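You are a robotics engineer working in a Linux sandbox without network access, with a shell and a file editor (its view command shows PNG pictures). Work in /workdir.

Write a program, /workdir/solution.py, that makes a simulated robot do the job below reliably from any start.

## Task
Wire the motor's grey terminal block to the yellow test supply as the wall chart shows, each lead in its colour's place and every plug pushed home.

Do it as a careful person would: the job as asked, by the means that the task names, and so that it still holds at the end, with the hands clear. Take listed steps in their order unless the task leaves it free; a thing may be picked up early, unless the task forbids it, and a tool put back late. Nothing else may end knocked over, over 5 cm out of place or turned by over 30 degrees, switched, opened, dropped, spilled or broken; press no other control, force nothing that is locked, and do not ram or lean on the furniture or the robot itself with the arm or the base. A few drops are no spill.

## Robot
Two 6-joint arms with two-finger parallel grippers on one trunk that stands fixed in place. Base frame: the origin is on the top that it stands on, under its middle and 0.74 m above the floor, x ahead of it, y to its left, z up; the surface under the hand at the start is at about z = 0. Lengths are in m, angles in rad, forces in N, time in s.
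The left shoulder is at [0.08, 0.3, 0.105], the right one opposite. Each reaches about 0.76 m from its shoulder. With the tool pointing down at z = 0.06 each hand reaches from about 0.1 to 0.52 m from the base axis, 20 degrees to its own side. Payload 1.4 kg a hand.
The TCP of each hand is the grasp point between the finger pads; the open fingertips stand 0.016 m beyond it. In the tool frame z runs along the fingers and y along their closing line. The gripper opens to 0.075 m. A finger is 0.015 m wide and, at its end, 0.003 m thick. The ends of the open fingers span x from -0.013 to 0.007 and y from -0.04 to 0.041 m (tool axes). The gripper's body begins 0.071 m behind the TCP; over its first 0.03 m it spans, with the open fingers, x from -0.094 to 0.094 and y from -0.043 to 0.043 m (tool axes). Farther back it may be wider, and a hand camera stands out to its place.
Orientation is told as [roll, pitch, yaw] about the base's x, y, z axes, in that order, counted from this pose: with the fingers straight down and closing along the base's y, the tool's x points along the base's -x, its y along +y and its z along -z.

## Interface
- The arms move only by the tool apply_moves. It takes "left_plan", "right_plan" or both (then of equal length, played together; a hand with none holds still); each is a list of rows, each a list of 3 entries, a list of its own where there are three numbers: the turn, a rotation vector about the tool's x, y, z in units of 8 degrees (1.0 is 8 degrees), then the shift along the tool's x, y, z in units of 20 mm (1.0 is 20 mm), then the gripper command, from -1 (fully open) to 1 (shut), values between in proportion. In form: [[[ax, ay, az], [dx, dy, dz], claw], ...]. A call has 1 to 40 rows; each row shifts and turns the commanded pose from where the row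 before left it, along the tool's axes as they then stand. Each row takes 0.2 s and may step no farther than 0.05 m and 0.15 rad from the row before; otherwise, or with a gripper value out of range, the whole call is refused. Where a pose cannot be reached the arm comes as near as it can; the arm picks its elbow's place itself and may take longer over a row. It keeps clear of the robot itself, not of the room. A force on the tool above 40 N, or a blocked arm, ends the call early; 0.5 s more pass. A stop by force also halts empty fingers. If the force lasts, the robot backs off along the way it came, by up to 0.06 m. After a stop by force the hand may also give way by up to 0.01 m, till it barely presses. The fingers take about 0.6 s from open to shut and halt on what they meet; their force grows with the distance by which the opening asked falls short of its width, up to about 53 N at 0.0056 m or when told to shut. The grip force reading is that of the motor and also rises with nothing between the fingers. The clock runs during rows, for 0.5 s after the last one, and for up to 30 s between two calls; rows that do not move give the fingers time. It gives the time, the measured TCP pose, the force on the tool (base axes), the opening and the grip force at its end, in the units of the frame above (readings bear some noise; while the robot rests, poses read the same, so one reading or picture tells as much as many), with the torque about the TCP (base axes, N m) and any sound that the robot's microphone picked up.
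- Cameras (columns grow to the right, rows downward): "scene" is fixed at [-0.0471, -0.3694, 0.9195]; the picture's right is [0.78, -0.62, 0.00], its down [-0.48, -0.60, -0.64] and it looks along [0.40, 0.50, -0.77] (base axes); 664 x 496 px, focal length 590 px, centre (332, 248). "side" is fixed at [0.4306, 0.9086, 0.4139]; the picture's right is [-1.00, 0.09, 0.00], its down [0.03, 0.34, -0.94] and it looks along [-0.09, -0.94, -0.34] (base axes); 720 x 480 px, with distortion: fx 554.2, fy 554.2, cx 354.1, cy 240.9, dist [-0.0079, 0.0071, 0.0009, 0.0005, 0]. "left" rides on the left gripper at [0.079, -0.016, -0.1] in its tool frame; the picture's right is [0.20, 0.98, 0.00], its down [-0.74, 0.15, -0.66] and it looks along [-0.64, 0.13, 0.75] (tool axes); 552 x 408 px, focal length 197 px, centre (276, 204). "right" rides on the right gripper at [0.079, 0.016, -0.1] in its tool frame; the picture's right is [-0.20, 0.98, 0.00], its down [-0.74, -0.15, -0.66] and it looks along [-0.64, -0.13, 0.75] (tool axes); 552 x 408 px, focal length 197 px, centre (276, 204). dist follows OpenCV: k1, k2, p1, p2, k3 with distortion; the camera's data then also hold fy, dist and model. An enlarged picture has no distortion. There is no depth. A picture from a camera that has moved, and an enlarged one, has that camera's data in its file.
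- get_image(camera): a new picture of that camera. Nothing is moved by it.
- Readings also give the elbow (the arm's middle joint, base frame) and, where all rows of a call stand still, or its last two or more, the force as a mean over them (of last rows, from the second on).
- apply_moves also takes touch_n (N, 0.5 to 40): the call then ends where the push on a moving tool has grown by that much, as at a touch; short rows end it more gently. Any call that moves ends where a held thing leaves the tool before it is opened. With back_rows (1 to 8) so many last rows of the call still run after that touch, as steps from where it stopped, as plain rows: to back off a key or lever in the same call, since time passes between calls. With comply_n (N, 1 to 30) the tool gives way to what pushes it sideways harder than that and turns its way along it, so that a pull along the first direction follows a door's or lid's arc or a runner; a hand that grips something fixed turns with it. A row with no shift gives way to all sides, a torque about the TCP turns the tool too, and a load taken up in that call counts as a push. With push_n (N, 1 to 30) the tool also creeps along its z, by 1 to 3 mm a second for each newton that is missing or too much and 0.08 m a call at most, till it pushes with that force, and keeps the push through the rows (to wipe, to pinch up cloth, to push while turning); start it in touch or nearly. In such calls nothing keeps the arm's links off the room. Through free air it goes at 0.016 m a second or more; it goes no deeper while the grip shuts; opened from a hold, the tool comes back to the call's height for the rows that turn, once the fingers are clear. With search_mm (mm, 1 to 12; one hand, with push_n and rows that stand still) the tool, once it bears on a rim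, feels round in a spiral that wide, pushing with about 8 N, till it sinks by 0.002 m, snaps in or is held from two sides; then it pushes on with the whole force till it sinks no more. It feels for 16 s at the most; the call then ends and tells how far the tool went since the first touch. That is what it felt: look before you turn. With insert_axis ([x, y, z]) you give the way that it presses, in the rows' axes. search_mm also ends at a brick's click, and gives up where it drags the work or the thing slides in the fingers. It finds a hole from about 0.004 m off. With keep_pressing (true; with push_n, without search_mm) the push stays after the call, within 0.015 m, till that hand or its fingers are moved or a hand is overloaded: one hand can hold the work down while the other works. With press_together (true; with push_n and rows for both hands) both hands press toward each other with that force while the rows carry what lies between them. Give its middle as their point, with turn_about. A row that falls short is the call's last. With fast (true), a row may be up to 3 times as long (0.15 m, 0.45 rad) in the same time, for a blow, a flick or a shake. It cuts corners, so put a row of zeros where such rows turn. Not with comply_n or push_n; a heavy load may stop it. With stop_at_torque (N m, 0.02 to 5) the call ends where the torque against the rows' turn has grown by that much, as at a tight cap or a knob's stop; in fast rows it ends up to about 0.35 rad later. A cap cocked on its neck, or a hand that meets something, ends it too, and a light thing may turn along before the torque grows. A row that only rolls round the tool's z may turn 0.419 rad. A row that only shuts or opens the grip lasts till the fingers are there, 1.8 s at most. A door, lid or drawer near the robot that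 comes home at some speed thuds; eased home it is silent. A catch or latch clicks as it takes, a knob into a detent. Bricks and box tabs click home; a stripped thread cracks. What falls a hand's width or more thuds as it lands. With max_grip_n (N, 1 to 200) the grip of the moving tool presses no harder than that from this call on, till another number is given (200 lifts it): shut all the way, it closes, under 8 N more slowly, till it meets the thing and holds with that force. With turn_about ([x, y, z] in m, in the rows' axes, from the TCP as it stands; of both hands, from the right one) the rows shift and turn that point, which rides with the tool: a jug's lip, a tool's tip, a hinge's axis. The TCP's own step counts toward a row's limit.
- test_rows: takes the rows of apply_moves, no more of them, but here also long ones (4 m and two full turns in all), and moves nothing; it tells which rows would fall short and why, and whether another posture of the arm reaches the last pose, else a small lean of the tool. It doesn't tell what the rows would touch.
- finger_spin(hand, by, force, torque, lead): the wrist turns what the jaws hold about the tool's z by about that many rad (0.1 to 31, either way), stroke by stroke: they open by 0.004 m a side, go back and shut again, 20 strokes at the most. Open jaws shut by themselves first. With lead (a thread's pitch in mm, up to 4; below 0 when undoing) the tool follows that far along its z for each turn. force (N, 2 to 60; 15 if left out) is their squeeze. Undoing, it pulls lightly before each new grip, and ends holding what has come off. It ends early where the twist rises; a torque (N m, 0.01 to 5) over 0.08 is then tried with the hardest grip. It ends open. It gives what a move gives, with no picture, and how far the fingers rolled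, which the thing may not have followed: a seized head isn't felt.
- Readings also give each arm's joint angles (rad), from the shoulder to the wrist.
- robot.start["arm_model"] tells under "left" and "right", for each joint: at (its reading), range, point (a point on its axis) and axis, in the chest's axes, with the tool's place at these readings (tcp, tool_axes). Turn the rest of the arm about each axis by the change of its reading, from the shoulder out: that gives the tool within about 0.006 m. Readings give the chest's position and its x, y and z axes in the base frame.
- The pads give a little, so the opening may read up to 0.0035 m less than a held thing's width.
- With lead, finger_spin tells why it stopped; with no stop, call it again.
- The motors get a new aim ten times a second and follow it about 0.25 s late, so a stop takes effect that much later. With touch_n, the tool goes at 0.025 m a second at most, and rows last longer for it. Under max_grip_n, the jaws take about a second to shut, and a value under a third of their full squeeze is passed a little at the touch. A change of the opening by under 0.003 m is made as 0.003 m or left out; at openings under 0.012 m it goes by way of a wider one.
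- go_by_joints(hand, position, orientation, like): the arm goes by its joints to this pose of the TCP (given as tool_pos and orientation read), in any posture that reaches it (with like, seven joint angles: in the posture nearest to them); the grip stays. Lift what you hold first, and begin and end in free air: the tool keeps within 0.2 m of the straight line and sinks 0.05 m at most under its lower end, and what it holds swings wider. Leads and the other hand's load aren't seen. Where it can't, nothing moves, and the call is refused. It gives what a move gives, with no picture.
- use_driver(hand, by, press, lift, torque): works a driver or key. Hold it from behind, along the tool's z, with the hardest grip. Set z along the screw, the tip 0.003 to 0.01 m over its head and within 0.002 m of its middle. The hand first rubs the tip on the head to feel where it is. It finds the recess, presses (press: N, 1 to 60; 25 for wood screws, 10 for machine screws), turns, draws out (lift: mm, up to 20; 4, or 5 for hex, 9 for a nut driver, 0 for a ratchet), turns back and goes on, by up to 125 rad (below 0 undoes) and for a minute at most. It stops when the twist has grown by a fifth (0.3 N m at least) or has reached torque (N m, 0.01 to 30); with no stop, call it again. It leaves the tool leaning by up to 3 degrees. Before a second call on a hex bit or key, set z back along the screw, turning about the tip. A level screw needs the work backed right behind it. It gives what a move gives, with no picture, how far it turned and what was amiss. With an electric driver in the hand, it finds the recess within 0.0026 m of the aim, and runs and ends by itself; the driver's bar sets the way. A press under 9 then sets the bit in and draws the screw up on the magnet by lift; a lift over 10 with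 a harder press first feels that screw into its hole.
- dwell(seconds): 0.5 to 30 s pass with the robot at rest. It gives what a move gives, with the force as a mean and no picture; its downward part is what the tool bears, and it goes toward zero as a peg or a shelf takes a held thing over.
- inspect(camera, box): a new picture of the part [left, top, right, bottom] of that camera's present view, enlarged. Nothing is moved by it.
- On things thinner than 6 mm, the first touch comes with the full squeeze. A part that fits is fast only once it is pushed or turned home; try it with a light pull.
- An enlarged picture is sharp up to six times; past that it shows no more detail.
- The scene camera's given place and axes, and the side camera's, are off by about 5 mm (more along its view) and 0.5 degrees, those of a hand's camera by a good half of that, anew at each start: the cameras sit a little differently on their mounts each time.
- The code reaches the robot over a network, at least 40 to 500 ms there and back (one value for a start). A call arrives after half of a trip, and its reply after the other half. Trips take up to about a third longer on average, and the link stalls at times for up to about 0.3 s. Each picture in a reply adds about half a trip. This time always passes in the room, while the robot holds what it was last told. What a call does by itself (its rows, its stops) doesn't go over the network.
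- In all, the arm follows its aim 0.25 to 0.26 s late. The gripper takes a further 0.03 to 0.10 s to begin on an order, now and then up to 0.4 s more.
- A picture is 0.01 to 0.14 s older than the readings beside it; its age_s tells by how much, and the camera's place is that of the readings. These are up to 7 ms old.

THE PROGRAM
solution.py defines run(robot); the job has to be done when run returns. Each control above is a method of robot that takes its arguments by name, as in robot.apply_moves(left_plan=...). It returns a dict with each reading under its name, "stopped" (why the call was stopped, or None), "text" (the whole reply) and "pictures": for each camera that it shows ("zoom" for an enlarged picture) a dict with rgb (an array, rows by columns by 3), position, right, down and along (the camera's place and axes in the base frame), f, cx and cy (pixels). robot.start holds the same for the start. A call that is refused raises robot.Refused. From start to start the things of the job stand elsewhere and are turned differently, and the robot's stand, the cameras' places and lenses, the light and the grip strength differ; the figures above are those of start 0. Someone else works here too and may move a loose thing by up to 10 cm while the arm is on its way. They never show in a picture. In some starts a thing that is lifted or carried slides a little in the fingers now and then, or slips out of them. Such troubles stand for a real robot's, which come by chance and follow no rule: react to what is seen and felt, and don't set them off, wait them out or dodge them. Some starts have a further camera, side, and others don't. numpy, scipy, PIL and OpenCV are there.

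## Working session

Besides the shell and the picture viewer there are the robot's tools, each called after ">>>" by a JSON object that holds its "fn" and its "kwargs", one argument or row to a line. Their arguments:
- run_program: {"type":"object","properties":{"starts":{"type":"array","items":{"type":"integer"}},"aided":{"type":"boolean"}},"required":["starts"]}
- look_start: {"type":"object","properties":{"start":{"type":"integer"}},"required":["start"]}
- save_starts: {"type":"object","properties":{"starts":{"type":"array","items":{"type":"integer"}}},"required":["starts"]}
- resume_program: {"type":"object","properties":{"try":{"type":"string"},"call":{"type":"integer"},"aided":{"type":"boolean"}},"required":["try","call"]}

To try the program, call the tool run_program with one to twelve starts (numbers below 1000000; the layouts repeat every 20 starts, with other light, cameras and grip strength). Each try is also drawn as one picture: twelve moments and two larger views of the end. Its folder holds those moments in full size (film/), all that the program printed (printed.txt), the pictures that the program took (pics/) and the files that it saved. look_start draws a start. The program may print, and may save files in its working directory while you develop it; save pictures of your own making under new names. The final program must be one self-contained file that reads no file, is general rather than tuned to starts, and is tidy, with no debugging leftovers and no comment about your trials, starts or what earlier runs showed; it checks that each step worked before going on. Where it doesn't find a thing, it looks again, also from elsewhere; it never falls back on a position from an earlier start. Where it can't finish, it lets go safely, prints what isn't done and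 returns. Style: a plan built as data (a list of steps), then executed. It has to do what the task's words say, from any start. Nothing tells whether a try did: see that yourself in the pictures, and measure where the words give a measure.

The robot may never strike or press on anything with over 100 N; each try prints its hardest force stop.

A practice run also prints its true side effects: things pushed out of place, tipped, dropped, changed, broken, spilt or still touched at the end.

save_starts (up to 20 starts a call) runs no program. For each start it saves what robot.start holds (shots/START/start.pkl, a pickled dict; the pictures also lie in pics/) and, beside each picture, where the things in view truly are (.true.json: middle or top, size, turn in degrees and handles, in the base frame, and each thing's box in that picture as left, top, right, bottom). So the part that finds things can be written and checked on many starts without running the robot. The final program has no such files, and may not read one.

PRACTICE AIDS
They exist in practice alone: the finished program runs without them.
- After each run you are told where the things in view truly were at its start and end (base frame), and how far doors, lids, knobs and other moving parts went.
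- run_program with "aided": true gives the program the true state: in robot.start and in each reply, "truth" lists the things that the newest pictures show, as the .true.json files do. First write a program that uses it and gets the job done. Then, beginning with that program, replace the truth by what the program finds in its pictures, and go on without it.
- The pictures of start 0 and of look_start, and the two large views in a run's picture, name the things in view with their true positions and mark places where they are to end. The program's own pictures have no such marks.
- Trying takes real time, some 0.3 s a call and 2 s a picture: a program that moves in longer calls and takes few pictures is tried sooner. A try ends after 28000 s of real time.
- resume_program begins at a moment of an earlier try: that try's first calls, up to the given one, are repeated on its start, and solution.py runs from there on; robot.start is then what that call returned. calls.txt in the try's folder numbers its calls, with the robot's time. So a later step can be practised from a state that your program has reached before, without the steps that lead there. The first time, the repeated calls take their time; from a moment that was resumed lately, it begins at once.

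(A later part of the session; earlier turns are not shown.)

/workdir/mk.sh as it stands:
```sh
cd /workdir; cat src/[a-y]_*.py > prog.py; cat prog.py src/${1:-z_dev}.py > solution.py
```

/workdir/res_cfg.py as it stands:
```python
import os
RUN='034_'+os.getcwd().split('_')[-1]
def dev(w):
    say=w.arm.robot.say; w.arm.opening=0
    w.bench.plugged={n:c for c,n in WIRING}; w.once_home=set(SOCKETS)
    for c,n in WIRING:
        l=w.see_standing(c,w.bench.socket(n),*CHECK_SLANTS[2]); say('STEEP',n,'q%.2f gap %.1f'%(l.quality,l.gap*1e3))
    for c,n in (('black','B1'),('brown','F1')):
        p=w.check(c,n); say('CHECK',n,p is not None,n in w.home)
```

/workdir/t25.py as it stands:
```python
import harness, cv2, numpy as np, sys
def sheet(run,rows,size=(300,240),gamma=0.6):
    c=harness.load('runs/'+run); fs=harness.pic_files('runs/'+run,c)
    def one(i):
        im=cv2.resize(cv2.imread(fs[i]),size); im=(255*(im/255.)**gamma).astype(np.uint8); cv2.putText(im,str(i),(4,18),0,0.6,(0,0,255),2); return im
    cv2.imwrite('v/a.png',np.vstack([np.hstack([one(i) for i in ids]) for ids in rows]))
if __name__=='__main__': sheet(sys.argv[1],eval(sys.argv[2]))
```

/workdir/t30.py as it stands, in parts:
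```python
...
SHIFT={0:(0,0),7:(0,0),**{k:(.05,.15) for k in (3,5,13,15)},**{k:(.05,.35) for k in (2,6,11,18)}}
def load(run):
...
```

```bash
cd /workdir; grep "STEEP\|CHECK\|fit_standing\|Trace\|TROUBLE" runs/035_start81/dev.txt | cut -c1-150; python3 -c "
import t25
t25.sheet('035_start81',[[0,1,2,3],[4,5,8,9],[16,17,18,19],[20,21,22,23]],size=(300,222))"
```

```text
[7 t2653 p2] fit_standing ((V0 V1) (. .) [0.4157 0.0707 0.0402]) -> (Plug([416.  71.  55.] ax[-0. -0. -1.] boss[-0.5  0.9  0. ]) 0.7046) GAP -0.6 0.70
[7 t2653 p2] STEEP F2 q0.70 gap -0.6
[12 t2664 p4] fit_standing ((V2 V3) (. .) [0.4156 0.0287 0.0402]) -> (Plug([416.  31.  58.] ax[-0. -0. -1.] boss[ 0.7 -0.7  0. ]) 0.456) GAP 1.8 0.46
[12 t2664 p4] STEEP B1 q0.46 gap 1.8
[17 t2675 p6] fit_standing ((V4 V5) (. .) [0.4162 0.2332 0.0547]) -> (Plug([417. 233.  70.] ax[-0. -0. -1.] boss[-0.7  0.7  0. ]) 0.767) GAP -0.2 0.77
[17 t2675 p6] STEEP E q0.77 gap -0.2
[22 t2688 p8] fit_standing ((V6 V7) (. .) [0.416  0.2752 0.0547]) -> (Plug([416. 275.  70.] ax[-0. -0. -1.] boss[-1.   0.3  0. ]) 0.7729) GAP -0.2 0.7
[22 t2688 p8] STEEP N q0.77 gap -0.2
[27 t2701 p10] fit_standing ((V8 V9) (. .) [0.4157 0.1127 0.0402]) -> (Plug([416. 113.  55.] ax[-0. -0. -1.] boss[-1.   0.3  0. ]) 0.8205) GAP -0.2 0.
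[27 t2701 p10] STEEP F1 q0.82 gap -0.2
[32 t2713 p12] fit_standing ((V10 V11) (. .) [0.4158 0.3172 0.0547]) -> (Plug([416. 317.  70.] ax[-0. -0. -1.] boss[-1.   0.3  0. ]) 0.7458) GAP -0.5 
[32 t2713 p12] STEEP L q0.75 gap -0.5
[37 t2726 p14] fit_standing ((V12 V13) (. .) [ 0.4156 -0.0133  0.0402]) -> (Plug([416. -13.  55.] ax[-0. -0. -1.] boss[-0.3  1.   0. ]) 0.8268) GAP -0
[37 t2726 p14] STEEP B2 q0.83 gap -0.6
[42 t2738 p16] fit_standing ((V14 V15) (. .) [ 0.4155 -0.0553  0.0402]) -> (Plug([416. -55.  55.] ax[-0. -0. -1.] boss[0.3 1.  0. ]) 0.8149) GAP -0.4 
[42 t2738 p16] STEEP FR q0.81 gap -0.4
[47 t2749 p18]  fit_standing ((V16 V17) (. .) [0.4156 0.0287 0.0402]) -> (Plug([412.  26.  58.] ax[-0. -0. -1.] boss[-1.   0.3  0. ]) 0.3696) GAP 2.3 
[52 t2759 p20]  fit_standing ((V18 V19) (. .) [0.4156 0.0287 0.0402]) -> (Plug([411.  27.  59.] ax[-0. -0. -1.] boss[-1.   0.3  0. ]) 0.3693) GAP 3.3 
[57 t2771 p22]  fit_standing ((V20 V21) (. .) [0.4156 0.0287 0.0402]) -> (Plug([417.  28.  53.] ax[-0. -0. -1.] boss[-0. -1.  0.]) 0.4694) GAP -2.3 0.
[57 t2771 p22] CHECK B1 True True
[62 t2780 p24]  fit_standing ((V22 V23) (. .) [0.4157 0.1127 0.0402]) -> (Plug([416. 113.  55.] ax[-0. -0. -1.] boss[-1.   0.3  0. ]) 0.7552) GAP -0.7
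[62 t2780 p24] CHECK F1 True True
```

View /workdir/v/a.png

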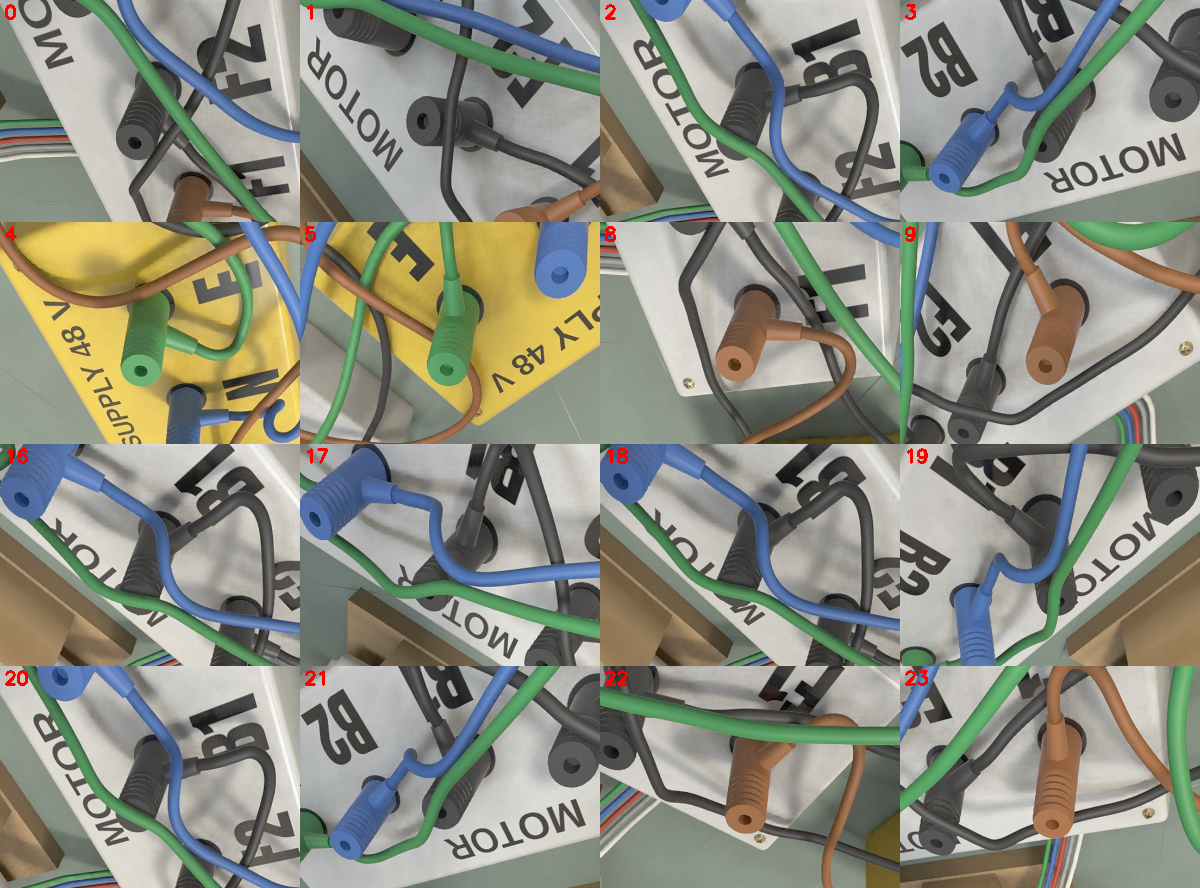

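```bash
cd /workdir; bash mk.sh; cp prog.py solution.py; rm -rf src_036; cp -r src src_036; cp prog.py final_036.py; python3 -c "import solution"; grep -c "open(\|pickle\|harness\|truth" solution.py; diff final_034.py solution.py | grep -c '^[<>]'
```

```text
0
45
```

>>> {"fn": "run_program", "kwargs": {
  "starts": [82,83,84,85,86,87,88,89,90,91]
}}

```text
start 82: the program ran to its end; ended at 2086 s after 1287 calls; force stops 0; side effects: none; picture: runs/036_start82/film.png
truly, at the start (base frame, m): black lead middle [0.234, 0.564, 0.013]; black plug middle [0.345, 0.678, 0.005], turned -35.0 degrees; black plug middle [0.121, 0.501, 0.006], turned 162.0 degrees; green lead middle [0.182, 0.269, 0.004]; green plug middle [0.173, 0.446, 0.007], turned -115.0 degrees; green plug middle [0.33, 0.179, 0.007], turned 131.0 degrees; brown lead middle [0.261, 0.475, 0.009]; brown plug middle [0.265, 0.684, 0.007], turned -95.0 degrees; brown plug middle [0.262, 0.294, 0.01], turned -88.0 degrees; blue lead middle [0.182, 0.321, 0.003]; blue plug middle [0.173, 0.533, 0.005], turned -6.0 degrees; blue plug middle [0.163, 0.133, 0.006], turned -43.0 degrees; valve plunger middle [0.337, 0.09, 0.019], turned 90.0 degrees; valve leaflet middle [0.594, -0.135, 0.133], turned -90.0 degrees; valve plunger middle [0.295, 0.09, 0.019], turned 90.0 degrees; inlet filter middle [0.415, 0.05, 0.014], turned -90.0 degrees
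truly, at the end (base frame, m): black lead middle [0.349, 0.41, 0.024]; black plug middle [0.411, 0.333, 0.047], turned 144.0 degrees; black plug middle [0.41, 0.373, 0.047], turned 165.0 degrees; green lead middle [0.352, 0.395, 0.033]; green plug middle [0.41, 0.534, 0.062], turned 170.0 degrees; green plug middle [0.411, 0.244, 0.047], turned -150.0 degrees; brown lead middle [0.363, 0.508, 0.044]; brown plug middle [0.41, 0.415, 0.047], turned 167.0 degrees; brown plug middle [0.414, 0.612, 0.062], turned -106.0 degrees; blue lead middle [0.363, 0.436, 0.045]; blue plug middle [0.412, 0.579, 0.062], turned 132.0 degrees; blue plug middle [0.413, 0.283, 0.047], turned -107.0 degrees; valve plunger middle [0.295, 0.09, 0.019], turned 90.0 degrees; valve plunger middle [0.253, 0.09, 0.019], turned 90.0 degrees; valve plunger middle [0.337, 0.09, 0.019], turned 90.0 degrees; valve diaphragm middle [0.29, 0.025, 0.007], turned 90.0 degrees
The black lead to B1: the plug is not between the fingers
The blue lead to B2: the way is out of reach

start 83: the program ran to its end; ended at 2986 s after 1794 calls; force stops 0; side effects: none; picture: runs/036_start83/film.png
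truly, at the start (base frame, m): black lead middle [0.188, 0.205, 0.006]; black plug middle [0.165, 0.301, 0.009], turned 120.0 degrees; black plug middle [0.36, 0.137, 0.007], turned 177.0 degrees; green lead middle [0.196, 0.158, 0.01]; green plug middle [0.139, 0.372, 0.007], turned -63.0 degrees; green plug middle [0.249, -0.016, 0.009], turned -77.0 degrees; brown lead middle [0.241, 0.298, 0.009]; brown plug middle [0.267, 0.494, 0.007], turned -172.0 degrees; brown plug middle [0.263, 0.101, 0.006], turned -150.0 degrees; blue lead middle [0.352, 0.306, 0.004]; blue plug middle [0.318, 0.485, 0.006], turned 23.0 degrees; blue plug middle [0.318, 0.098, 0.006], turned 47.0 degrees; valve diaphragm middle [0.35, -0.175, 0.007], turned 90.0 degrees; inlet filter middle [0.415, -0.15, 0.014], turned -90.0 degrees; valve leaflet middle [0.594, -0.335, 0.133], turned -90.0 degrees; valve diaphragm middle [0.29, -0.175, 0.007], turned 90.0 degrees
truly, at the end (base frame, m): black lead middle [0.344, 0.171, 0.03]; black plug middle [0.412, 0.175, 0.047], turned 135.0 degrees; black plug middle [0.41, 0.129, 0.047], turned -172.0 degrees; green lead middle [0.366, 0.202, 0.039]; green plug middle [0.41, 0.047, 0.047], turned 174.0 degrees; green plug middle [0.411, 0.335, 0.062], turned 155.0 degrees; brown lead middle [0.355, 0.276, 0.046]; brown plug middle [0.412, 0.217, 0.047], turned 137.0 degrees; brown plug middle [0.411, 0.414, 0.062], turned -148.0 degrees; blue lead middle [0.362, 0.246, 0.047]; blue plug middle [0.412, 0.091, 0.047], turned 135.0 degrees; blue plug middle [0.411, 0.377, 0.062], turned 160.0 degrees; valve diaphragm middle [0.23, -0.175, 0.007], turned 90.0 degrees; valve diaphragm middle [0.29, -0.175, 0.007], turned 90.0 degrees; valve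 diaphragm middle [0.35, -0.175, 0.007], turned 90.0 degrees; valve plunger middle [0.253, -0.11, 0.019], turned 90.0 degrees
The black lead to B1: the arm stopped: stopped in row 2 (left hand): the held thing left the tool; the commanded pose is now the measured one

start 84: the program ran to its end; ended at 2012 s after 1552 calls; force stops 0; side effects: none; picture: runs/036_start84/film.png
truly, at the start (base frame, m): black lead middle [0.221, 0.225, 0.01]; black plug middle [0.249, 0.403, 0.007], turned -20.0 degrees; black plug middle [0.127, 0.088, 0.006], turned -62.0 degrees; green lead middle [0.234, 0.065, 0.011]; green plug middle [0.13, 0.21, 0.007], turned 29.0 degrees; green plug middle [0.212, -0.115, 0.007], turned 55.0 degrees; brown lead middle [0.279, 0.086, 0.005]; brown plug middle [0.24, 0.262, 0.006], turned -130.0 degrees; brown plug middle [0.232, -0.04, 0.007], turned -20.0 degrees; blue lead middle [0.33, 0.057, 0.005]; blue plug middle [0.425, 0.185, 0.007], turned -100.0 degrees; blue plug middle [0.39, -0.114, 0.007], turned 131.0 degrees; inlet filter middle [0.415, -0.25, 0.014], turned -90.0 degrees; valve diaphragm middle [0.35, -0.275, 0.007], turned 90.0 degrees; valve plunger middle [0.337, -0.21, 0.019], turned 90.0 degrees; valve diaphragm middle [0.29, -0.275, 0.007], turned 90.0 degrees
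truly, at the end (base frame, m): black lead middle [0.357, 0.093, 0.05]; black plug middle [0.411, 0.027, 0.047], turned -141.0 degrees; black plug middle [0.414, 0.077, 0.047], turned 99.0 degrees; green lead middle [0.358, 0.1, 0.056]; green plug middle [0.41, -0.055, 0.047], turned -170.0 degrees; green plug middle [0.41, 0.233, 0.062], turned 174.0 degrees; brown lead middle [0.346, 0.193, 0.052]; brown plug middle [0.41, 0.115, 0.047], turned 165.0 degrees; brown plug middle [0.411, 0.319, 0.062], turned 161.0 degrees; blue lead middle [0.362, 0.108, 0.059]; blue plug middle [0.418, -0.008, 0.047], turned 51.0 degrees; blue plug middle [0.412, 0.271, 0.062], turned -125.0 degrees; valve diaphragm middle [0.23, -0.275, 0.007], turned 90.0 degrees; valve diaphragm middle [0.29, -0.275, 0.007], turned 90.0 degrees; valve diaphragm middle [0.35, -0.275, 0.007], turned 90.0 degrees; valve plunger middle [0.253, -0.21, 0.019], turned 90.0 degrees
The blue lead to B2: the hand is held back

start 85: the program ran to its end; ended at 1855 s after 1331 calls; force stops 0; side effects: none; picture: runs/036_start85/film.png
truly, at the start (base frame, m): black lead middle [0.177, 0.062, 0.02]; black plug middle [0.173, 0.186, 0.007], turned -134.0 degrees; black plug middle [0.231, -0.027, 0.008], turned -17.0 degrees; green lead middle [0.259, 0.239, 0.006]; green plug middle [0.147, 0.323, 0.007], turned 6.0 degrees; green plug middle [0.421, 0.272, 0.007], turned 173.0 degrees; brown lead middle [0.209, -0.001, 0.017]; brown plug middle [0.104, 0.152, 0.007], turned -87.0 degrees; brown plug middle [0.187, -0.105, 0.007], turned -21.0 degrees; blue lead middle [0.219, 0.26, 0.003]; blue plug middle [0.123, 0.434, 0.006], turned -128.0 degrees; blue plug middle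 [0.357, 0.107, 0.007], turned -161.0 degrees; valve diaphragm middle [0.35, -0.175, 0.007], turned 90.0 degrees; inlet filter middle [0.415, -0.15, 0.014], turned -90.0 degrees; valve leaflet middle [0.594, -0.335, 0.133], turned -90.0 degrees; valve diaphragm middle [0.29, -0.175, 0.007], turned 90.0 degrees
truly, at the end (base frame, m): black lead middle [0.369, 0.2, 0.042]; black plug middle [0.412, 0.126, 0.047], turned -127.0 degrees; black plug middle [0.41, 0.172, 0.047], turned 178.0 degrees; green lead middle [0.373, 0.186, 0.056]; green plug middle [0.41, 0.045, 0.047], turned -165.0 degrees; green plug middle [0.411, 0.334, 0.062], turned 163.0 degrees; brown lead middle [0.359, 0.274, 0.041]; brown plug middle [0.411, 0.415, 0.062], turned -157.0 degrees; brown plug middle [0.41, 0.215, 0.047], turned 163.0 degrees; blue lead middle [0.345, 0.232, 0.039]; blue plug middle [0.41, 0.376, 0.062], turned 165.0 degrees; blue plug middle [0.411, 0.086, 0.047], turned -150.0 degrees; valve diaphragm middle [0.23, -0.175, 0.007], turned 90.0 degrees; valve diaphragm middle [0.29, -0.175, 0.007], turned 90.0 degrees; valve diaphragm middle [0.35, -0.175, 0.007], turned 90.0 degrees; valve leaflet middle [0.594, -0.335, 0.133], turned -90.0 degrees
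The black lead to B1: the arm stopped: out of reach
The green lead to E: the arm stopped: out of reach

start 86: the program ran to its end; ended at 1378 s after 1099 calls; force stops 0; side effects: none; picture: runs/036_start86/film.png
truly, at the start (base frame, m): black lead middle [0.191, 0.507, 0.009]; black plug middle [0.1, 0.57, 0.007], turned 100.0 degrees; black plug middle [0.209, 0.326, 0.008], turned 76.0 degrees; green lead middle [0.179, 0.406, 0.018]; green plug middle [0.172, 0.603, 0.006], turned -109.0 degrees; green plug middle [0.183, 0.274, 0.006], turned -167.0 degrees; brown lead middle [0.239, 0.487, 0.01]; brown plug middle [0.264, 0.69, 0.007], turned -138.0 degrees; brown plug middle [0.265, 0.302, 0.006], turned -153.0 degrees; blue lead middle [0.326, 0.478, 0.01]; blue plug middle [0.314, 0.681, 0.007], turned -8.0 degrees; blue plug middle [0.308, 0.292, 0.007], turned -45.0 degrees; valve plunger middle [0.337, 0.09, 0.019], turned 90.0 degrees; valve leaflet middle [0.594, -0.135, 0.133], turned -90.0 degrees; valve plunger middle [0.295, 0.09, 0.019], turned 90.0 degrees; inlet filter middle [0.415, 0.05, 0.014], turned -90.0 degrees
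truly, at the end (base frame, m): black lead middle [0.37, 0.352, 0.047]; black plug middle [0.41, 0.371, 0.047], turned -165.0 degrees; black plug middle [0.41, 0.329, 0.047], turned -167.0 degrees; green lead middle [0.377, 0.376, 0.057]; green plug middle [0.41, 0.534, 0.062], turned 167.0 degrees; green plug middle [0.411, 0.243, 0.047], turned -141.0 degrees; brown lead middle [0.355, 0.514, 0.048]; brown plug middle [0.411, 0.416, 0.047], turned 157.0 degrees; brown plug middle [0.411, 0.619, 0.062], turned 154.0 degrees; blue lead middle [0.38, 0.434, 0.054]; blue plug middle [0.415, 0.57, 0.062], turned -91.0 degrees; blue plug middle [0.41, 0.289, 0.047], turned 164.0 degrees; valve plunger middle [0.295, 0.09, 0.019], turned 90.0 degrees; valve plunger middle [0.253, 0.09, 0.019], turned 90.0 degrees; valve plunger middle [0.337, 0.09, 0.019], turned 90.0 degrees; valve diaphragm middle [0.29, 0.025, 0.007], turned 90.0 degrees

start 87: the program ran to its end; ended at 2128 s after 1682 calls; force stops 0; side effects: none; picture: runs/036_start87/film.png
truly, at the start (base frame, m): black lead middle [0.139, 0.14, 0.01]; black plug middle [0.151, 0.332, 0.007], turned 1.0 degrees; black plug middle [0.139, -0.05, 0.006], turned -165.0 degrees; green lead middle [0.189, 0.125, 0.012]; green plug middle [0.187, 0.33, 0.007], turned -21.0 degrees; green plug middle [0.176, -0.052, 0.008], turned -115.0 degrees; brown lead middle [0.223, 0.019, 0.011]; brown plug middle [0.204, 0.208, 0.009], turned 80.0 degrees; brown plug middle [0.253, -0.187, 0.008], turned 179.0 degrees; blue lead middle [0.233, 0.182, 0.013]; blue plug middle [0.296, 0.334, 0.006], turned 66.0 degrees; blue plug middle [0.131, 0.004, 0.006], turned 6.0 degrees; inlet filter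 middle [0.365, -0.3, 0.014], turned -90.0 degrees; valve diaphragm middle [0.3, -0.325, 0.007], turned 90.0 degrees; valve leaflet middle [0.544, -0.485, 0.133], turned -90.0 degrees; valve diaphragm middle [0.18, -0.325, 0.007], turned 90.0 degrees
truly, at the end (base frame, m): black lead middle [0.312, -0.009, 0.042]; black plug middle [0.365, -0.015, 0.047], turned 89.0 degrees; black plug middle [0.36, 0.023, 0.047], turned 166.0 degrees; green lead middle [0.29, 0.021, 0.04]; green plug middle [0.36, 0.182, 0.062], turned -164.0 degrees; green plug middle [0.365, -0.099, 0.047], turned 90.0 degrees; brown lead middle [0.315, 0.138, 0.048]; brown plug middle [0.365, 0.069, 0.047], turned 83.0 degrees; brown plug middle [0.361, 0.269, 0.062], turned 154.0 degrees; blue lead middle [0.323, 0.077, 0.057]; blue plug middle [0.361, -0.062, 0.047], turned -175.0 degrees; blue plug middle [0.361, 0.222, 0.062], turned -147.0 degrees; valve diaphragm middle [0.24, -0.325, 0.007], turned 90.0 degrees; valve diaphragm middle [0.18, -0.325, 0.007], turned 90.0 degrees; valve diaphragm middle [0.3, -0.325, 0.007], turned 90.0 degrees; inlet filter middle [0.365, -0.3, 0.014], turned -90.0 degrees
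The black lead to B1: the cord cannot be taken

start 88: the program ran to its end; ended at 1644 s after 1310 calls; force stops 0; side effects: none; picture: runs/036_start88/film.png
truly, at the start (base frame, m): black lead middle [0.186, 0.211, 0.01]; black plug middle [0.202, 0.392, 0.007], turned 102.0 degrees; black plug middle [0.188, 0.004, 0.005], turned -172.0 degrees; green lead middle [0.203, 0.217, 0.011]; green plug middle [0.231, 0.396, 0.007], turned 169.0 degrees; green plug middle [0.236, 0.007, 0.007], turned 130.0 degrees; brown lead middle [0.266, 0.06, 0.012]; brown plug middle [0.241, 0.255, 0.006], turned -94.0 degrees; brown plug middle [0.222, -0.036, 0.007], turned -85.0 degrees; blue lead middle [0.243, 0.076, 0.009]; blue plug middle [0.151, 0.268, 0.007], turned -62.0 degrees; inlet filter middle [0.415, -0.25, 0.014], turned -90.0 degrees; valve diaphragm middle [0.35, -0.275, 0.007], turned 90.0 degrees; valve plunger middle [0.337, -0.21, 0.019], turned 90.0 degrees; valve diaphragm middle [0.29, -0.275, 0.007], turned 90.0 degrees; valve plunger middle [0.295, -0.21, 0.019], turned 90.0 degrees
truly, at the end (base frame, m): black lead middle [0.408, 0.018, 0.05]; black plug middle [0.411, 0.027, 0.047], turned -144.0 degrees; black plug middle [0.41, 0.071, 0.047], turned -163.0 degrees; green lead middle [0.378, 0.136, 0.049]; green plug middle [0.416, -0.05, 0.047], turned 70.0 degrees; green plug middle [0.41, 0.235, 0.062], turned 161.0 degrees; brown lead middle [0.337, 0.259, 0.034]; brown plug middle [0.411, 0.315, 0.062], turned -149.0 degrees; brown plug middle [0.411, 0.116, 0.047], turned 151.0 degrees; blue lead middle [0.379, 0.114, 0.049]; blue plug middle [0.418, -0.008, 0.047], turned 50.0 degrees; blue plug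 middle [0.41, 0.276, 0.062], turned 172.0 degrees; valve diaphragm middle [0.23, -0.275, 0.007], turned 90.0 degrees; valve diaphragm middle [0.29, -0.275, 0.007], turned 90.0 degrees; valve diaphragm middle [0.35, -0.275, 0.007], turned 90.0 degrees; valve plunger middle [0.253, -0.21, 0.019], turned 90.0 degrees

start 89: the program ran to its end; ended at 5801 s after 4065 calls; force stops 0; side effects: none; picture: runs/036_start89/film.png
truly, at the start (base frame, m): black lead middle [0.183, 0.182, 0.004]; black plug middle [0.158, 0.355, 0.007], turned 28.0 degrees; black plug middle [0.194, 0.006, 0.006], turned 160.0 degrees; green lead middle [0.246, 0.226, 0.011]; green plug middle [0.199, 0.38, 0.007], turned 10.0 degrees; green plug middle [0.166, 0.075, 0.009], turned -31.0 degrees; brown lead middle [0.198, 0.128, 0.004]; brown plug middle [0.15, 0.302, 0.006], turned -142.0 degrees; brown plug middle [0.15, -0.038, 0.007], turned 19.0 degrees; blue lead middle [0.296, 0.01, 0.01]; blue plug middle [0.374, 0.179, 0.006], turned 137.0 degrees; blue plug middle [0.237, -0.148, 0.005], turned -113.0 degrees; inlet filter middle [0.415, -0.25, 0.014], turned -90.0 degrees; valve diaphragm middle [0.35, -0.275, 0.007], turned 90.0 degrees; valve plunger middle [0.337, -0.21, 0.019], turned 90.0 degrees; valve diaphragm middle [0.29, -0.275, 0.007], turned 90.0 degrees
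truly, at the end (base frame, m): black lead middle [0.361, 0.144, 0.039]; black plug middle [0.413, 0.034, 0.047], turned 114.0 degrees; black plug middle [0.412, 0.075, 0.047], turned 136.0 degrees; green lead middle [0.38, 0.14, 0.05]; green plug middle [0.416, -0.049, 0.047], turned 82.0 degrees; green plug middle [0.41, 0.232, 0.062], turned -163.0 degrees; brown lead middle [0.356, 0.217, 0.043]; brown plug middle [0.412, 0.314, 0.062], turned -133.0 degrees; brown plug middle [0.41, 0.114, 0.047], turned 177.0 degrees; blue lead middle [0.381, 0.125, 0.06]; blue plug middle [0.412, -0.015, 0.047], turned -139.0 degrees; blue plug middle [0.414, 0.28, 0.062], turned 101.0 degrees; valve diaphragm middle [0.23, -0.275, 0.007], turned 90.0 degrees; valve diaphragm middle [0.29, -0.275, 0.007], turned 90.0 degrees; valve diaphragm middle [0.35, -0.275, 0.007], turned 90.0 degrees; valve plunger middle [0.253, -0.21, 0.019], turned 90.0 degrees
The blue lead to B2: the plug is not between the fingers
The blue lead to B2: the hand is held back
The blue lead to B2: the plug is not between the fingers
The blue lead to N: the hand is held back

start 90: the program ran to its end; ended at 4965 s after 3663 calls; force stops 1, the hardest at 40 N; side effects: none; picture: runs/036_start90/film.png
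truly, at the start (base frame, m): black lead middle [0.215, 0.196, 0.009]; black plug middle [0.191, 0.383, 0.006], turned -80.0 degrees; black plug middle [0.203, 0.003, 0.006], turned 84.0 degrees; green lead middle [0.213, 0.058, 0.01]; green plug middle [0.206, 0.263, 0.005], turned -155.0 degrees; brown lead middle [0.256, 0.024, 0.015]; brown plug middle [0.177, 0.089, 0.007], turned 80.0 degrees; blue lead middle [0.178, 0.191, 0.011]; blue plug middle [0.269, 0.385, 0.007], turned -111.0 degrees; blue plug middle [0.113, 0.029, 0.007], turned -139.0 degrees; inlet filter middle [0.415, -0.25, 0.014], turned -90.0 degrees; valve diaphragm middle [0.35, -0.275, 0.007], turned 90.0 degrees; valve plunger middle [0.337, -0.21, 0.019], turned 90.0 degrees; valve diaphragm middle [0.29, -0.275, 0.007], turned 90.0 degrees; valve plunger middle [0.295, -0.21, 0.019], turned 90.0 degrees; valve plunger middle [0.253, -0.21, 0.019], turned 90.0 degrees
truly, at the end (base frame, m): black lead middle [0.361, 0.142, 0.039]; black plug middle [0.411, 0.075, 0.047], turned 144.0 degrees; black plug middle [0.412, 0.034, 0.047], turned 133.0 degrees; green lead middle [0.377, 0.101, 0.055]; green plug middle [0.41, 0.233, 0.062], turned 178.0 degrees; green plug middle [0.41, -0.055, 0.047], turned -163.0 degrees; brown lead middle [0.387, 0.203, 0.059]; brown plug middle [0.412, 0.313, 0.062], turned -131.0 degrees; brown plug middle [0.415, 0.119, 0.047], turned 92.0 degrees; blue lead middle [0.352, 0.136, 0.044]; blue plug middle [0.415, -0.007, 0.047], turned 91.0 degrees; blue plug middle [0.411, 0.273, 0.062], turned -156.0 degrees; valve diaphragm middle [0.23, -0.275, 0.007], turned 90.0 degrees; valve diaphragm middle [0.35, -0.275, 0.007], turned 90.0 degrees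; valve plunger middle [0.253, -0.21, 0.019], turned 90.0 degrees; valve plunger middle [0.295, -0.21, 0.019], turned 90.0 degrees
The brown lead to L: the hand is held back
The blue lead to B2: the hand is held back
The green lead to FR: the plug is not seen in the fingers

start 91: the program ran to its end; ended at 1457 s after 1108 calls; force stops 0; side effects: none; picture: runs/036_start91/film.png
truly, at the start (base frame, m): black lead middle [0.222, 0.479, 0.009]; black plug middle [0.2, 0.681, 0.007], turned -14.0 degrees; black plug middle [0.198, 0.291, 0.006], turned -23.0 degrees; green lead middle [0.104, 0.458, 0.003]; green plug middle [0.075, 0.514, 0.006], turned -153.0 degrees; green plug middle [0.022, 0.424, 0.007], turned 128.0 degrees; brown lead middle [0.124, 0.426, 0.023]; brown plug middle [0.116, 0.419, 0.012], turned 171.0 degrees; brown plug middle [0.146, 0.458, 0.009], turned -164.0 degrees; blue lead middle [0.286, 0.492, 0.009]; blue plug middle [0.302, 0.686, 0.007], turned -109.0 degrees; blue plug middle [0.307, 0.306, 0.007], turned 166.0 degrees; valve plunger middle [0.337, 0.09, 0.019], turned 90.0 degrees; valve plunger middle [0.295, 0.09, 0.019], turned 90.0 degrees; valve leaflet middle [0.594, -0.135, 0.133], turned -90.0 degrees; inlet filter middle [0.415, 0.05, 0.014], turned -90.0 degrees
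truly, at the end (base frame, m): black lead middle [0.357, 0.39, 0.033]; black plug middle [0.41, 0.331, 0.047], turned 175.0 degrees; black plug middle [0.411, 0.371, 0.047], turned -165.0 degrees; green lead middle [0.35, 0.406, 0.04]; green plug middle [0.41, 0.534, 0.062], turned 165.0 degrees; green plug middle [0.41, 0.246, 0.047], turned 180.0 degrees; brown lead middle [0.368, 0.534, 0.066]; brown plug middle [0.411, 0.619, 0.062], turned 159.0 degrees; brown plug middle [0.412, 0.417, 0.047], turned 134.0 degrees; blue lead middle [0.353, 0.432, 0.038]; blue plug middle [0.41, 0.287, 0.047], turned -170.0 degrees; blue plug middle [0.411, 0.577, 0.062], turned 158.0 degrees; valve plunger middle [0.295, 0.09, 0.019], turned 90.0 degrees; valve plunger middle [0.253, 0.09, 0.019], turned 90.0 degrees; valve plunger middle [0.337, 0.09, 0.019], turned 90.0 degrees; valve diaphragm middle [0.29, 0.025, 0.007], turned 90.0 degrees
The brown lead to F1: the plug is not between the fingers
```

```bash
cd /workdir; cmp solution.py final_036.py && cmp solution.py runs/036_start89/solution.py && echo "solution.py is the file that was tried"; python3 - <<'E'
import numpy as np,t30
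Y=dict(L=.27,N=.228,E=.186,F1=.067,F2=.025,B1=-.017,B2=-.059,FR=-.101)
want=dict(black={'F2','B1'},green={'E','FR'},brown={'L','F1'},blue={'N','B2'})
D={82:".411 .333 .047 .41 .373 .047 .41 .534 .062 .411 .244 .047 .41 .415 .047 .414 .612 .062 .412 .579 .062 .413 .283 .047",
83:".412 .175 .047 .41 .129 .047 .41 .047 .047 .411 .335 .062 .412 .217 .047 .411 .414 .062 .412 .091 .047 .411 .377 .062",
84:".411 .027 .047 .414 .077 .047 .41 -.055 .047 .41 .233 .062 .41 .115 .047 .411 .319 .062 .418 -.008 .047 .412 .271 .062",
85:".412 .126 .047 .41 .172 .047 .41 .045 .047 .411 .334 .062 .411 .415 .062 .41 .215 .047 .41 .376 .062 .411 .086 .047",
86:".41 .371 .047 .41 .329 .047 .41 .534 .062 .411 .243 .047 .411 .416 .047 .411 .619 .062 .415 .57 .062 .41 .289 .047",
87:".365 -.015 .047 .36 .023 .047 .36 .182 .062 .365 -.099 .047 .365 .069 .047 .361 .269 .062 .361 -.062 .047 .361 .222 .062",
88:".411 .027 .047 .41 .071 .047 .416 -.05 .047 .41 .235 .062 .411 .315 .062 .411 .116 .047 .418 -.008 .047 .41 .276 .062",
89:".413 .034 .047 .412 .075 .047 .416 -.049 .047 .41 .232 .062 .412 .314 .062 .41 .114 .047 .412 -.015 .047 .414 .28 .062",
90:".411 .075 .047 .412 .034 .047 .41 .233 .062 .41 -.055 .047 .412 .313 .062 .415 .119 .047 .415 -.007 .047 .411 .273 .062",
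91:".41 .331 .047 .411 .371 .047 .41 .534 .062 .41 .246 .047 .411 .619 .062 .412 .417 .047 .41 .287 .047 .411 .577 .062"}
for s,t in D.items():
    dx,dy=t30.SHIFT.get(s%20,(.05,.05)); P=np.array(t.split(),float).reshape(4,2,3); ok=True
    for c,ps in zip(want,P):
        got={n for p in ps for n,y in Y.items() if np.hypot(p[0]-.363-dx,p[1]-y-dy)<.01 and p[2]==(.062 if n in('L','N','E') else .047)}
        ok&=got==want[c]
    print(s,ok,end='; ')
E
echo; OMP_NUM_THREADS=1 python3 t30.py 036_start89 036_start90; python3 - <<'E'
import pickle
for r in ('036_start89','036_start90'):
    print(r,' | '.join('%s %.2f %.0f'%(c['name'],c['q'],c['gap']*1e3) for c in pickle.load(open('runs/%s/checks.pkl'%r,'rb'))))
E
```

```text
solution.py is the file that was tried
82 True; 83 True; 84 True; 85 True; 86 True; 87 True; 88 True; 89 True; 90 True; 91 True; 
036_start89 res 0.39 155
036_start90 res 0.32 131
036_start89 F2 0.72 0 | E 0.71 -0 | N 0.66 3 | N 0.67 2 | N 0.61 2 | N 0.66 2 | N 0.58 4 | N 0.67 3 | N 0.73 3 | F2 0.70 -0 | E 0.69 -0 | N 0.58 4 | N 0.68 3 | N 0.73 3 | N 0.60 0 | F2 0.69 -0 | E 0.70 -0 | N 0.60 0 | F1 0.68 0 | L 0.73 -0 | FR 0.77 -0 | B1 0.63 3 | B1 0.62 3 | B1 0.62 2 | B1 0.62 3 | B1 0.62 -0 | F2 0.70 0 | B1 0.62 -0 | E 0.70 -0 | N 0.63 4 | N 0.70 3 | N 0.69 3 | N 0.67 3 | N 0.69 3 | N 0.66 3 | N 0.71 3 | N 0.71 4 | N 0.69 3 | F2 0.69 -0 | B1 0.64 -0 | E 0.70 -0 | N 0.65 4 | N 0.69 3 | N 0.69 4 | N 0.69 3 | F2 0.70 0 | B1 0.64 -0 | E 0.71 -0 | N 0.65 4 | N 0.68 3 | N 0.71 6 | N 0.68 5 | F2 0.70 -0 | B1 0.64 -0 | E 0.70 -0 | F1 0.67 -0 | L 0.72 -1 | FR 0.76 -0 | N 0.65 5 | N 0.73 4 | N 0.69 4 | N 0.68 3 | F2 0.70 0 | B1 0.62 -0 | E 0.71 -0 | F1 0.67 -0 | L 0.73 -1 | FR 0.77 -0 | N 0.65 3 | N 0.68 3 | N 0.68 3 | N 0.68 3 | F2 0.69 -0 | B1 0.63 -0 | E 0.71 -0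 | F1 0.67 -0 | L 0.73 -1 | FR 0.75 -0 | N 0.50 5 | N 0.68 3 | N 0.64 4 | N 0.69 3 | F2 0.70 -0 | B1 0.63 -0 | E 0.71 -0 | F1 0.67 -0 | L 0.72 -1 | FR 0.77 -0 | N 0.66 4 | N 0.69 3 | N 0.71 4 | N 0.68 3 | F2 0.69 -0 | B1 0.64 -0 | E 0.70 -0 | F1 0.67 -1 | L 0.73 -1 | FR 0.77 -0 | B2 0.15 2 | B2 0.15 -2 | B2 0.18 14 | B2 0.15 -1 | B2 0.17 15 | B2 0.19 15 | F2 0.70 0 | B1 0.63 -1 | E 0.70 -0 | F1 0.67 -0 | L 0.72 -1 | FR 0.76 -0 | B2 0.15 -2 | B2 0.16 16 | B2 0.18 16 | B2 0.14 -1 | B2 0.15 9 | B2 0.19 16 | N 0.22 8 | N 0.27 4 | N 0.18 7 | N 0.21 -2 | N 0.25 4 | N 0.17 7 | N 0.25 9 | N 0.24 12 | N 0.17 7 | N 0.66 -0 | B2 0.13 10 | B2 0.17 10 | B2 0.18 2 | B2 0.16 2 | B2 0.16 13 | B2 0.18 2 | B2 0.70 3 | B2 0.71 3 | F2 0.63 0 | B1 0.63 -1 | E 0.65 -0 | N 0.64 -1 | F1 0.53 -3 | F1 0.50 -3 | F1 0.65 -0 | L 0.73 -0 | FR 0.76 -0 | B2 0.70 3 | B2 0.71 3 | B2 0.70 0 | F2 0.68 0 | B1 0.53 2 | B1 0.59 0 | E 0.71 -0 | N 0.62 -0 | F1 0.63 -0 | L 0.72 -1 | B2 0.69 0 | FR 0.75 -0
036_start90 F2 0.72 -1 | B1 0.72 -1 | E 0.76 -0 | N 0.77 -0 | F1 0.80 -1 | F2 0.72 -2 | F2 0.74 -1 | B1 0.73 -1 | E 0.80 -0 | N 0.78 -0 | F1 0.20 13 | F1 0.17 4 | F1 0.07 15 | F1 0.81 -1 | L 0.50 3 | L 0.74 -0 | F2 0.71 -1 | F2 0.73 -1 | B1 0.73 -1 | E 0.80 -0 | N 0.24 3 | N 0.23 1 | N 0.16 17 | N 0.24 2 | N 0.22 1 | N 0.12 0 | N 0.77 0 | F1 0.81 -1 | L 0.60 0 | B2 0.79 3 | B2 0.77 2 | FR 0.18 3 | FR 0.18 1 | FR 0.08 18 | FR 0.81 -0 | F2 0.73 -1 | B1 0.70 -1 | E 0.79 -0 | N 0.67 -2 | N 0.76 2 | N 0.70 0 | N 0.62 1 | F2 0.71 -1 | B1 0.64 -1 | E 0.80 -0 | F1 0.77 -1 | L 0.78 -0 | FR 0.78 -0 | B2 0.78 3 | B2 0.77 2 | B2 0.81 3 | B2 0.80 3 | F2 0.74 -1 | B1 0.70 -1 | E 0.82 -1 | N 0.74 -3 | N 0.80 -1 | F1 0.80 -1 | L 0.76 -1 | FR 0.78 -1 | B2 0.80 3 | B2 0.81 3 | B2 0.81 3 | B2 0.82 2 | F2 0.74 -0 | B1 0.68 -1 | E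 0.81 -1 | N 0.73 -3 | N 0.78 -1 | F1 0.80 -1 | L 0.77 -0 | FR 0.78 -0 | B2 0.81 3 | B2 0.82 2 | B2 0.82 6 | B2 0.81 6 | F2 0.74 -1 | B1 0.67 -1 | E 0.82 -1 | N 0.73 -3 | N 0.80 -1 | F1 0.80 -1 | L 0.75 -0 | FR 0.77 -0 | B2 0.82 6 | B2 0.81 6 | B2 0.81 3 | B2 0.82 3 | F2 0.74 -1 | B1 0.67 -1 | E 0.81 -1 | N 0.75 -3 | N 0.76 -1 | F1 0.80 -1 | L 0.75 -0 | FR 0.78 -0 | B2 0.81 3 | B2 0.82 2 | B2 0.81 3 | B2 0.82 2 | F2 0.74 -1 | B1 0.67 -1 | E 0.81 -0 | N 0.75 -3 | N 0.76 -1 | F1 0.80 -1 | L 0.74 -0 | FR 0.78 -0 | B2 0.81 3 | B2 0.83 2 | B2 0.81 3 | B2 0.79 3 | F2 0.74 -1 | B1 0.68 -1 | E 0.81 -1 | N 0.73 -3 | N 0.76 -1 | F1 0.80 -1 | L 0.74 -0 | FR 0.78 -0 | B2 0.77 3 | B2 0.79 3 | B2 0.76 -0 | F2 0.75 -1 | B1 0.68 -1 | E 0.81 -1 | N 0.74 -1 | F1 0.80 -1 | L 0.76 -0 | B2 0.76 -1 | FR 0.77 -0
```

View /workdir/runs/036_start89/film.png

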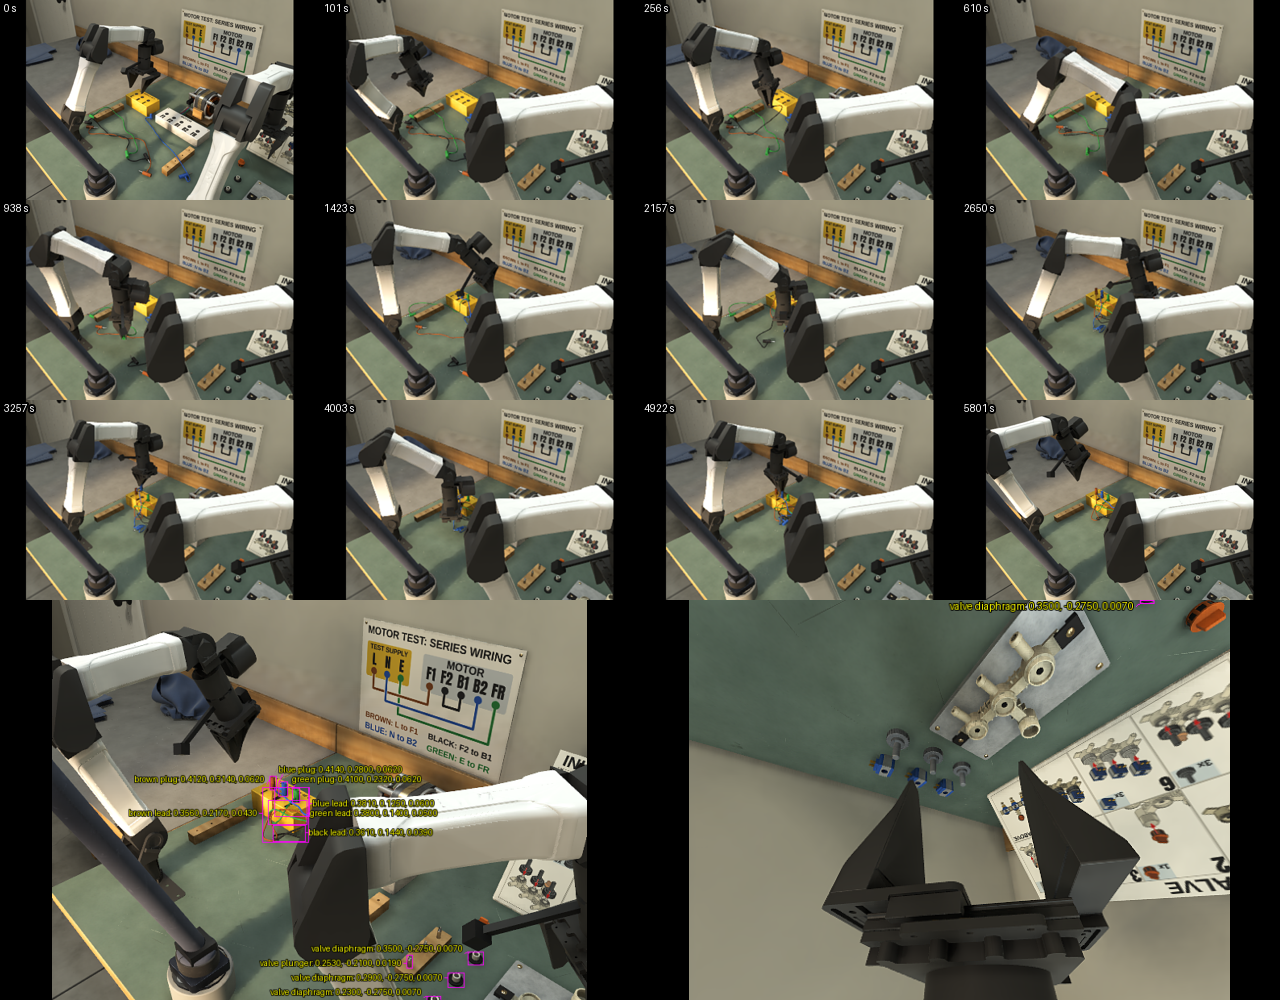

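View /workdir/runs/036_start90/film.png

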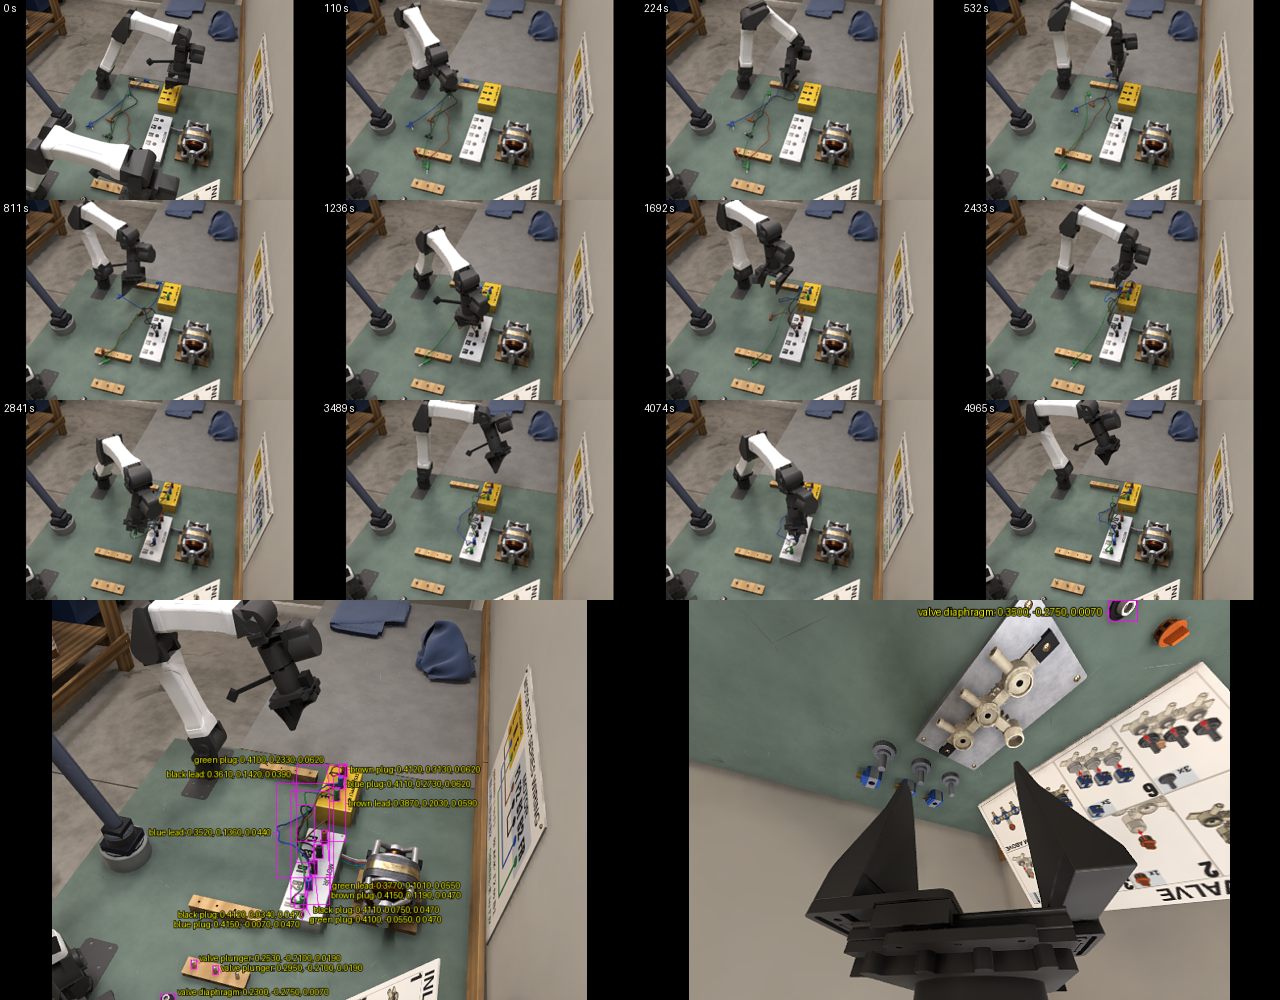

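```bash
cd /workdir && cmp solution.py final_036.py && echo same && python3 -m py_compile solution.py && echo compiles && wc -l solution.py && grep -nE "truth|open\(|pickle|np\.load|imread|imwrite" solution.py | head
```

```text
same
compiles
2036 solution.py
```

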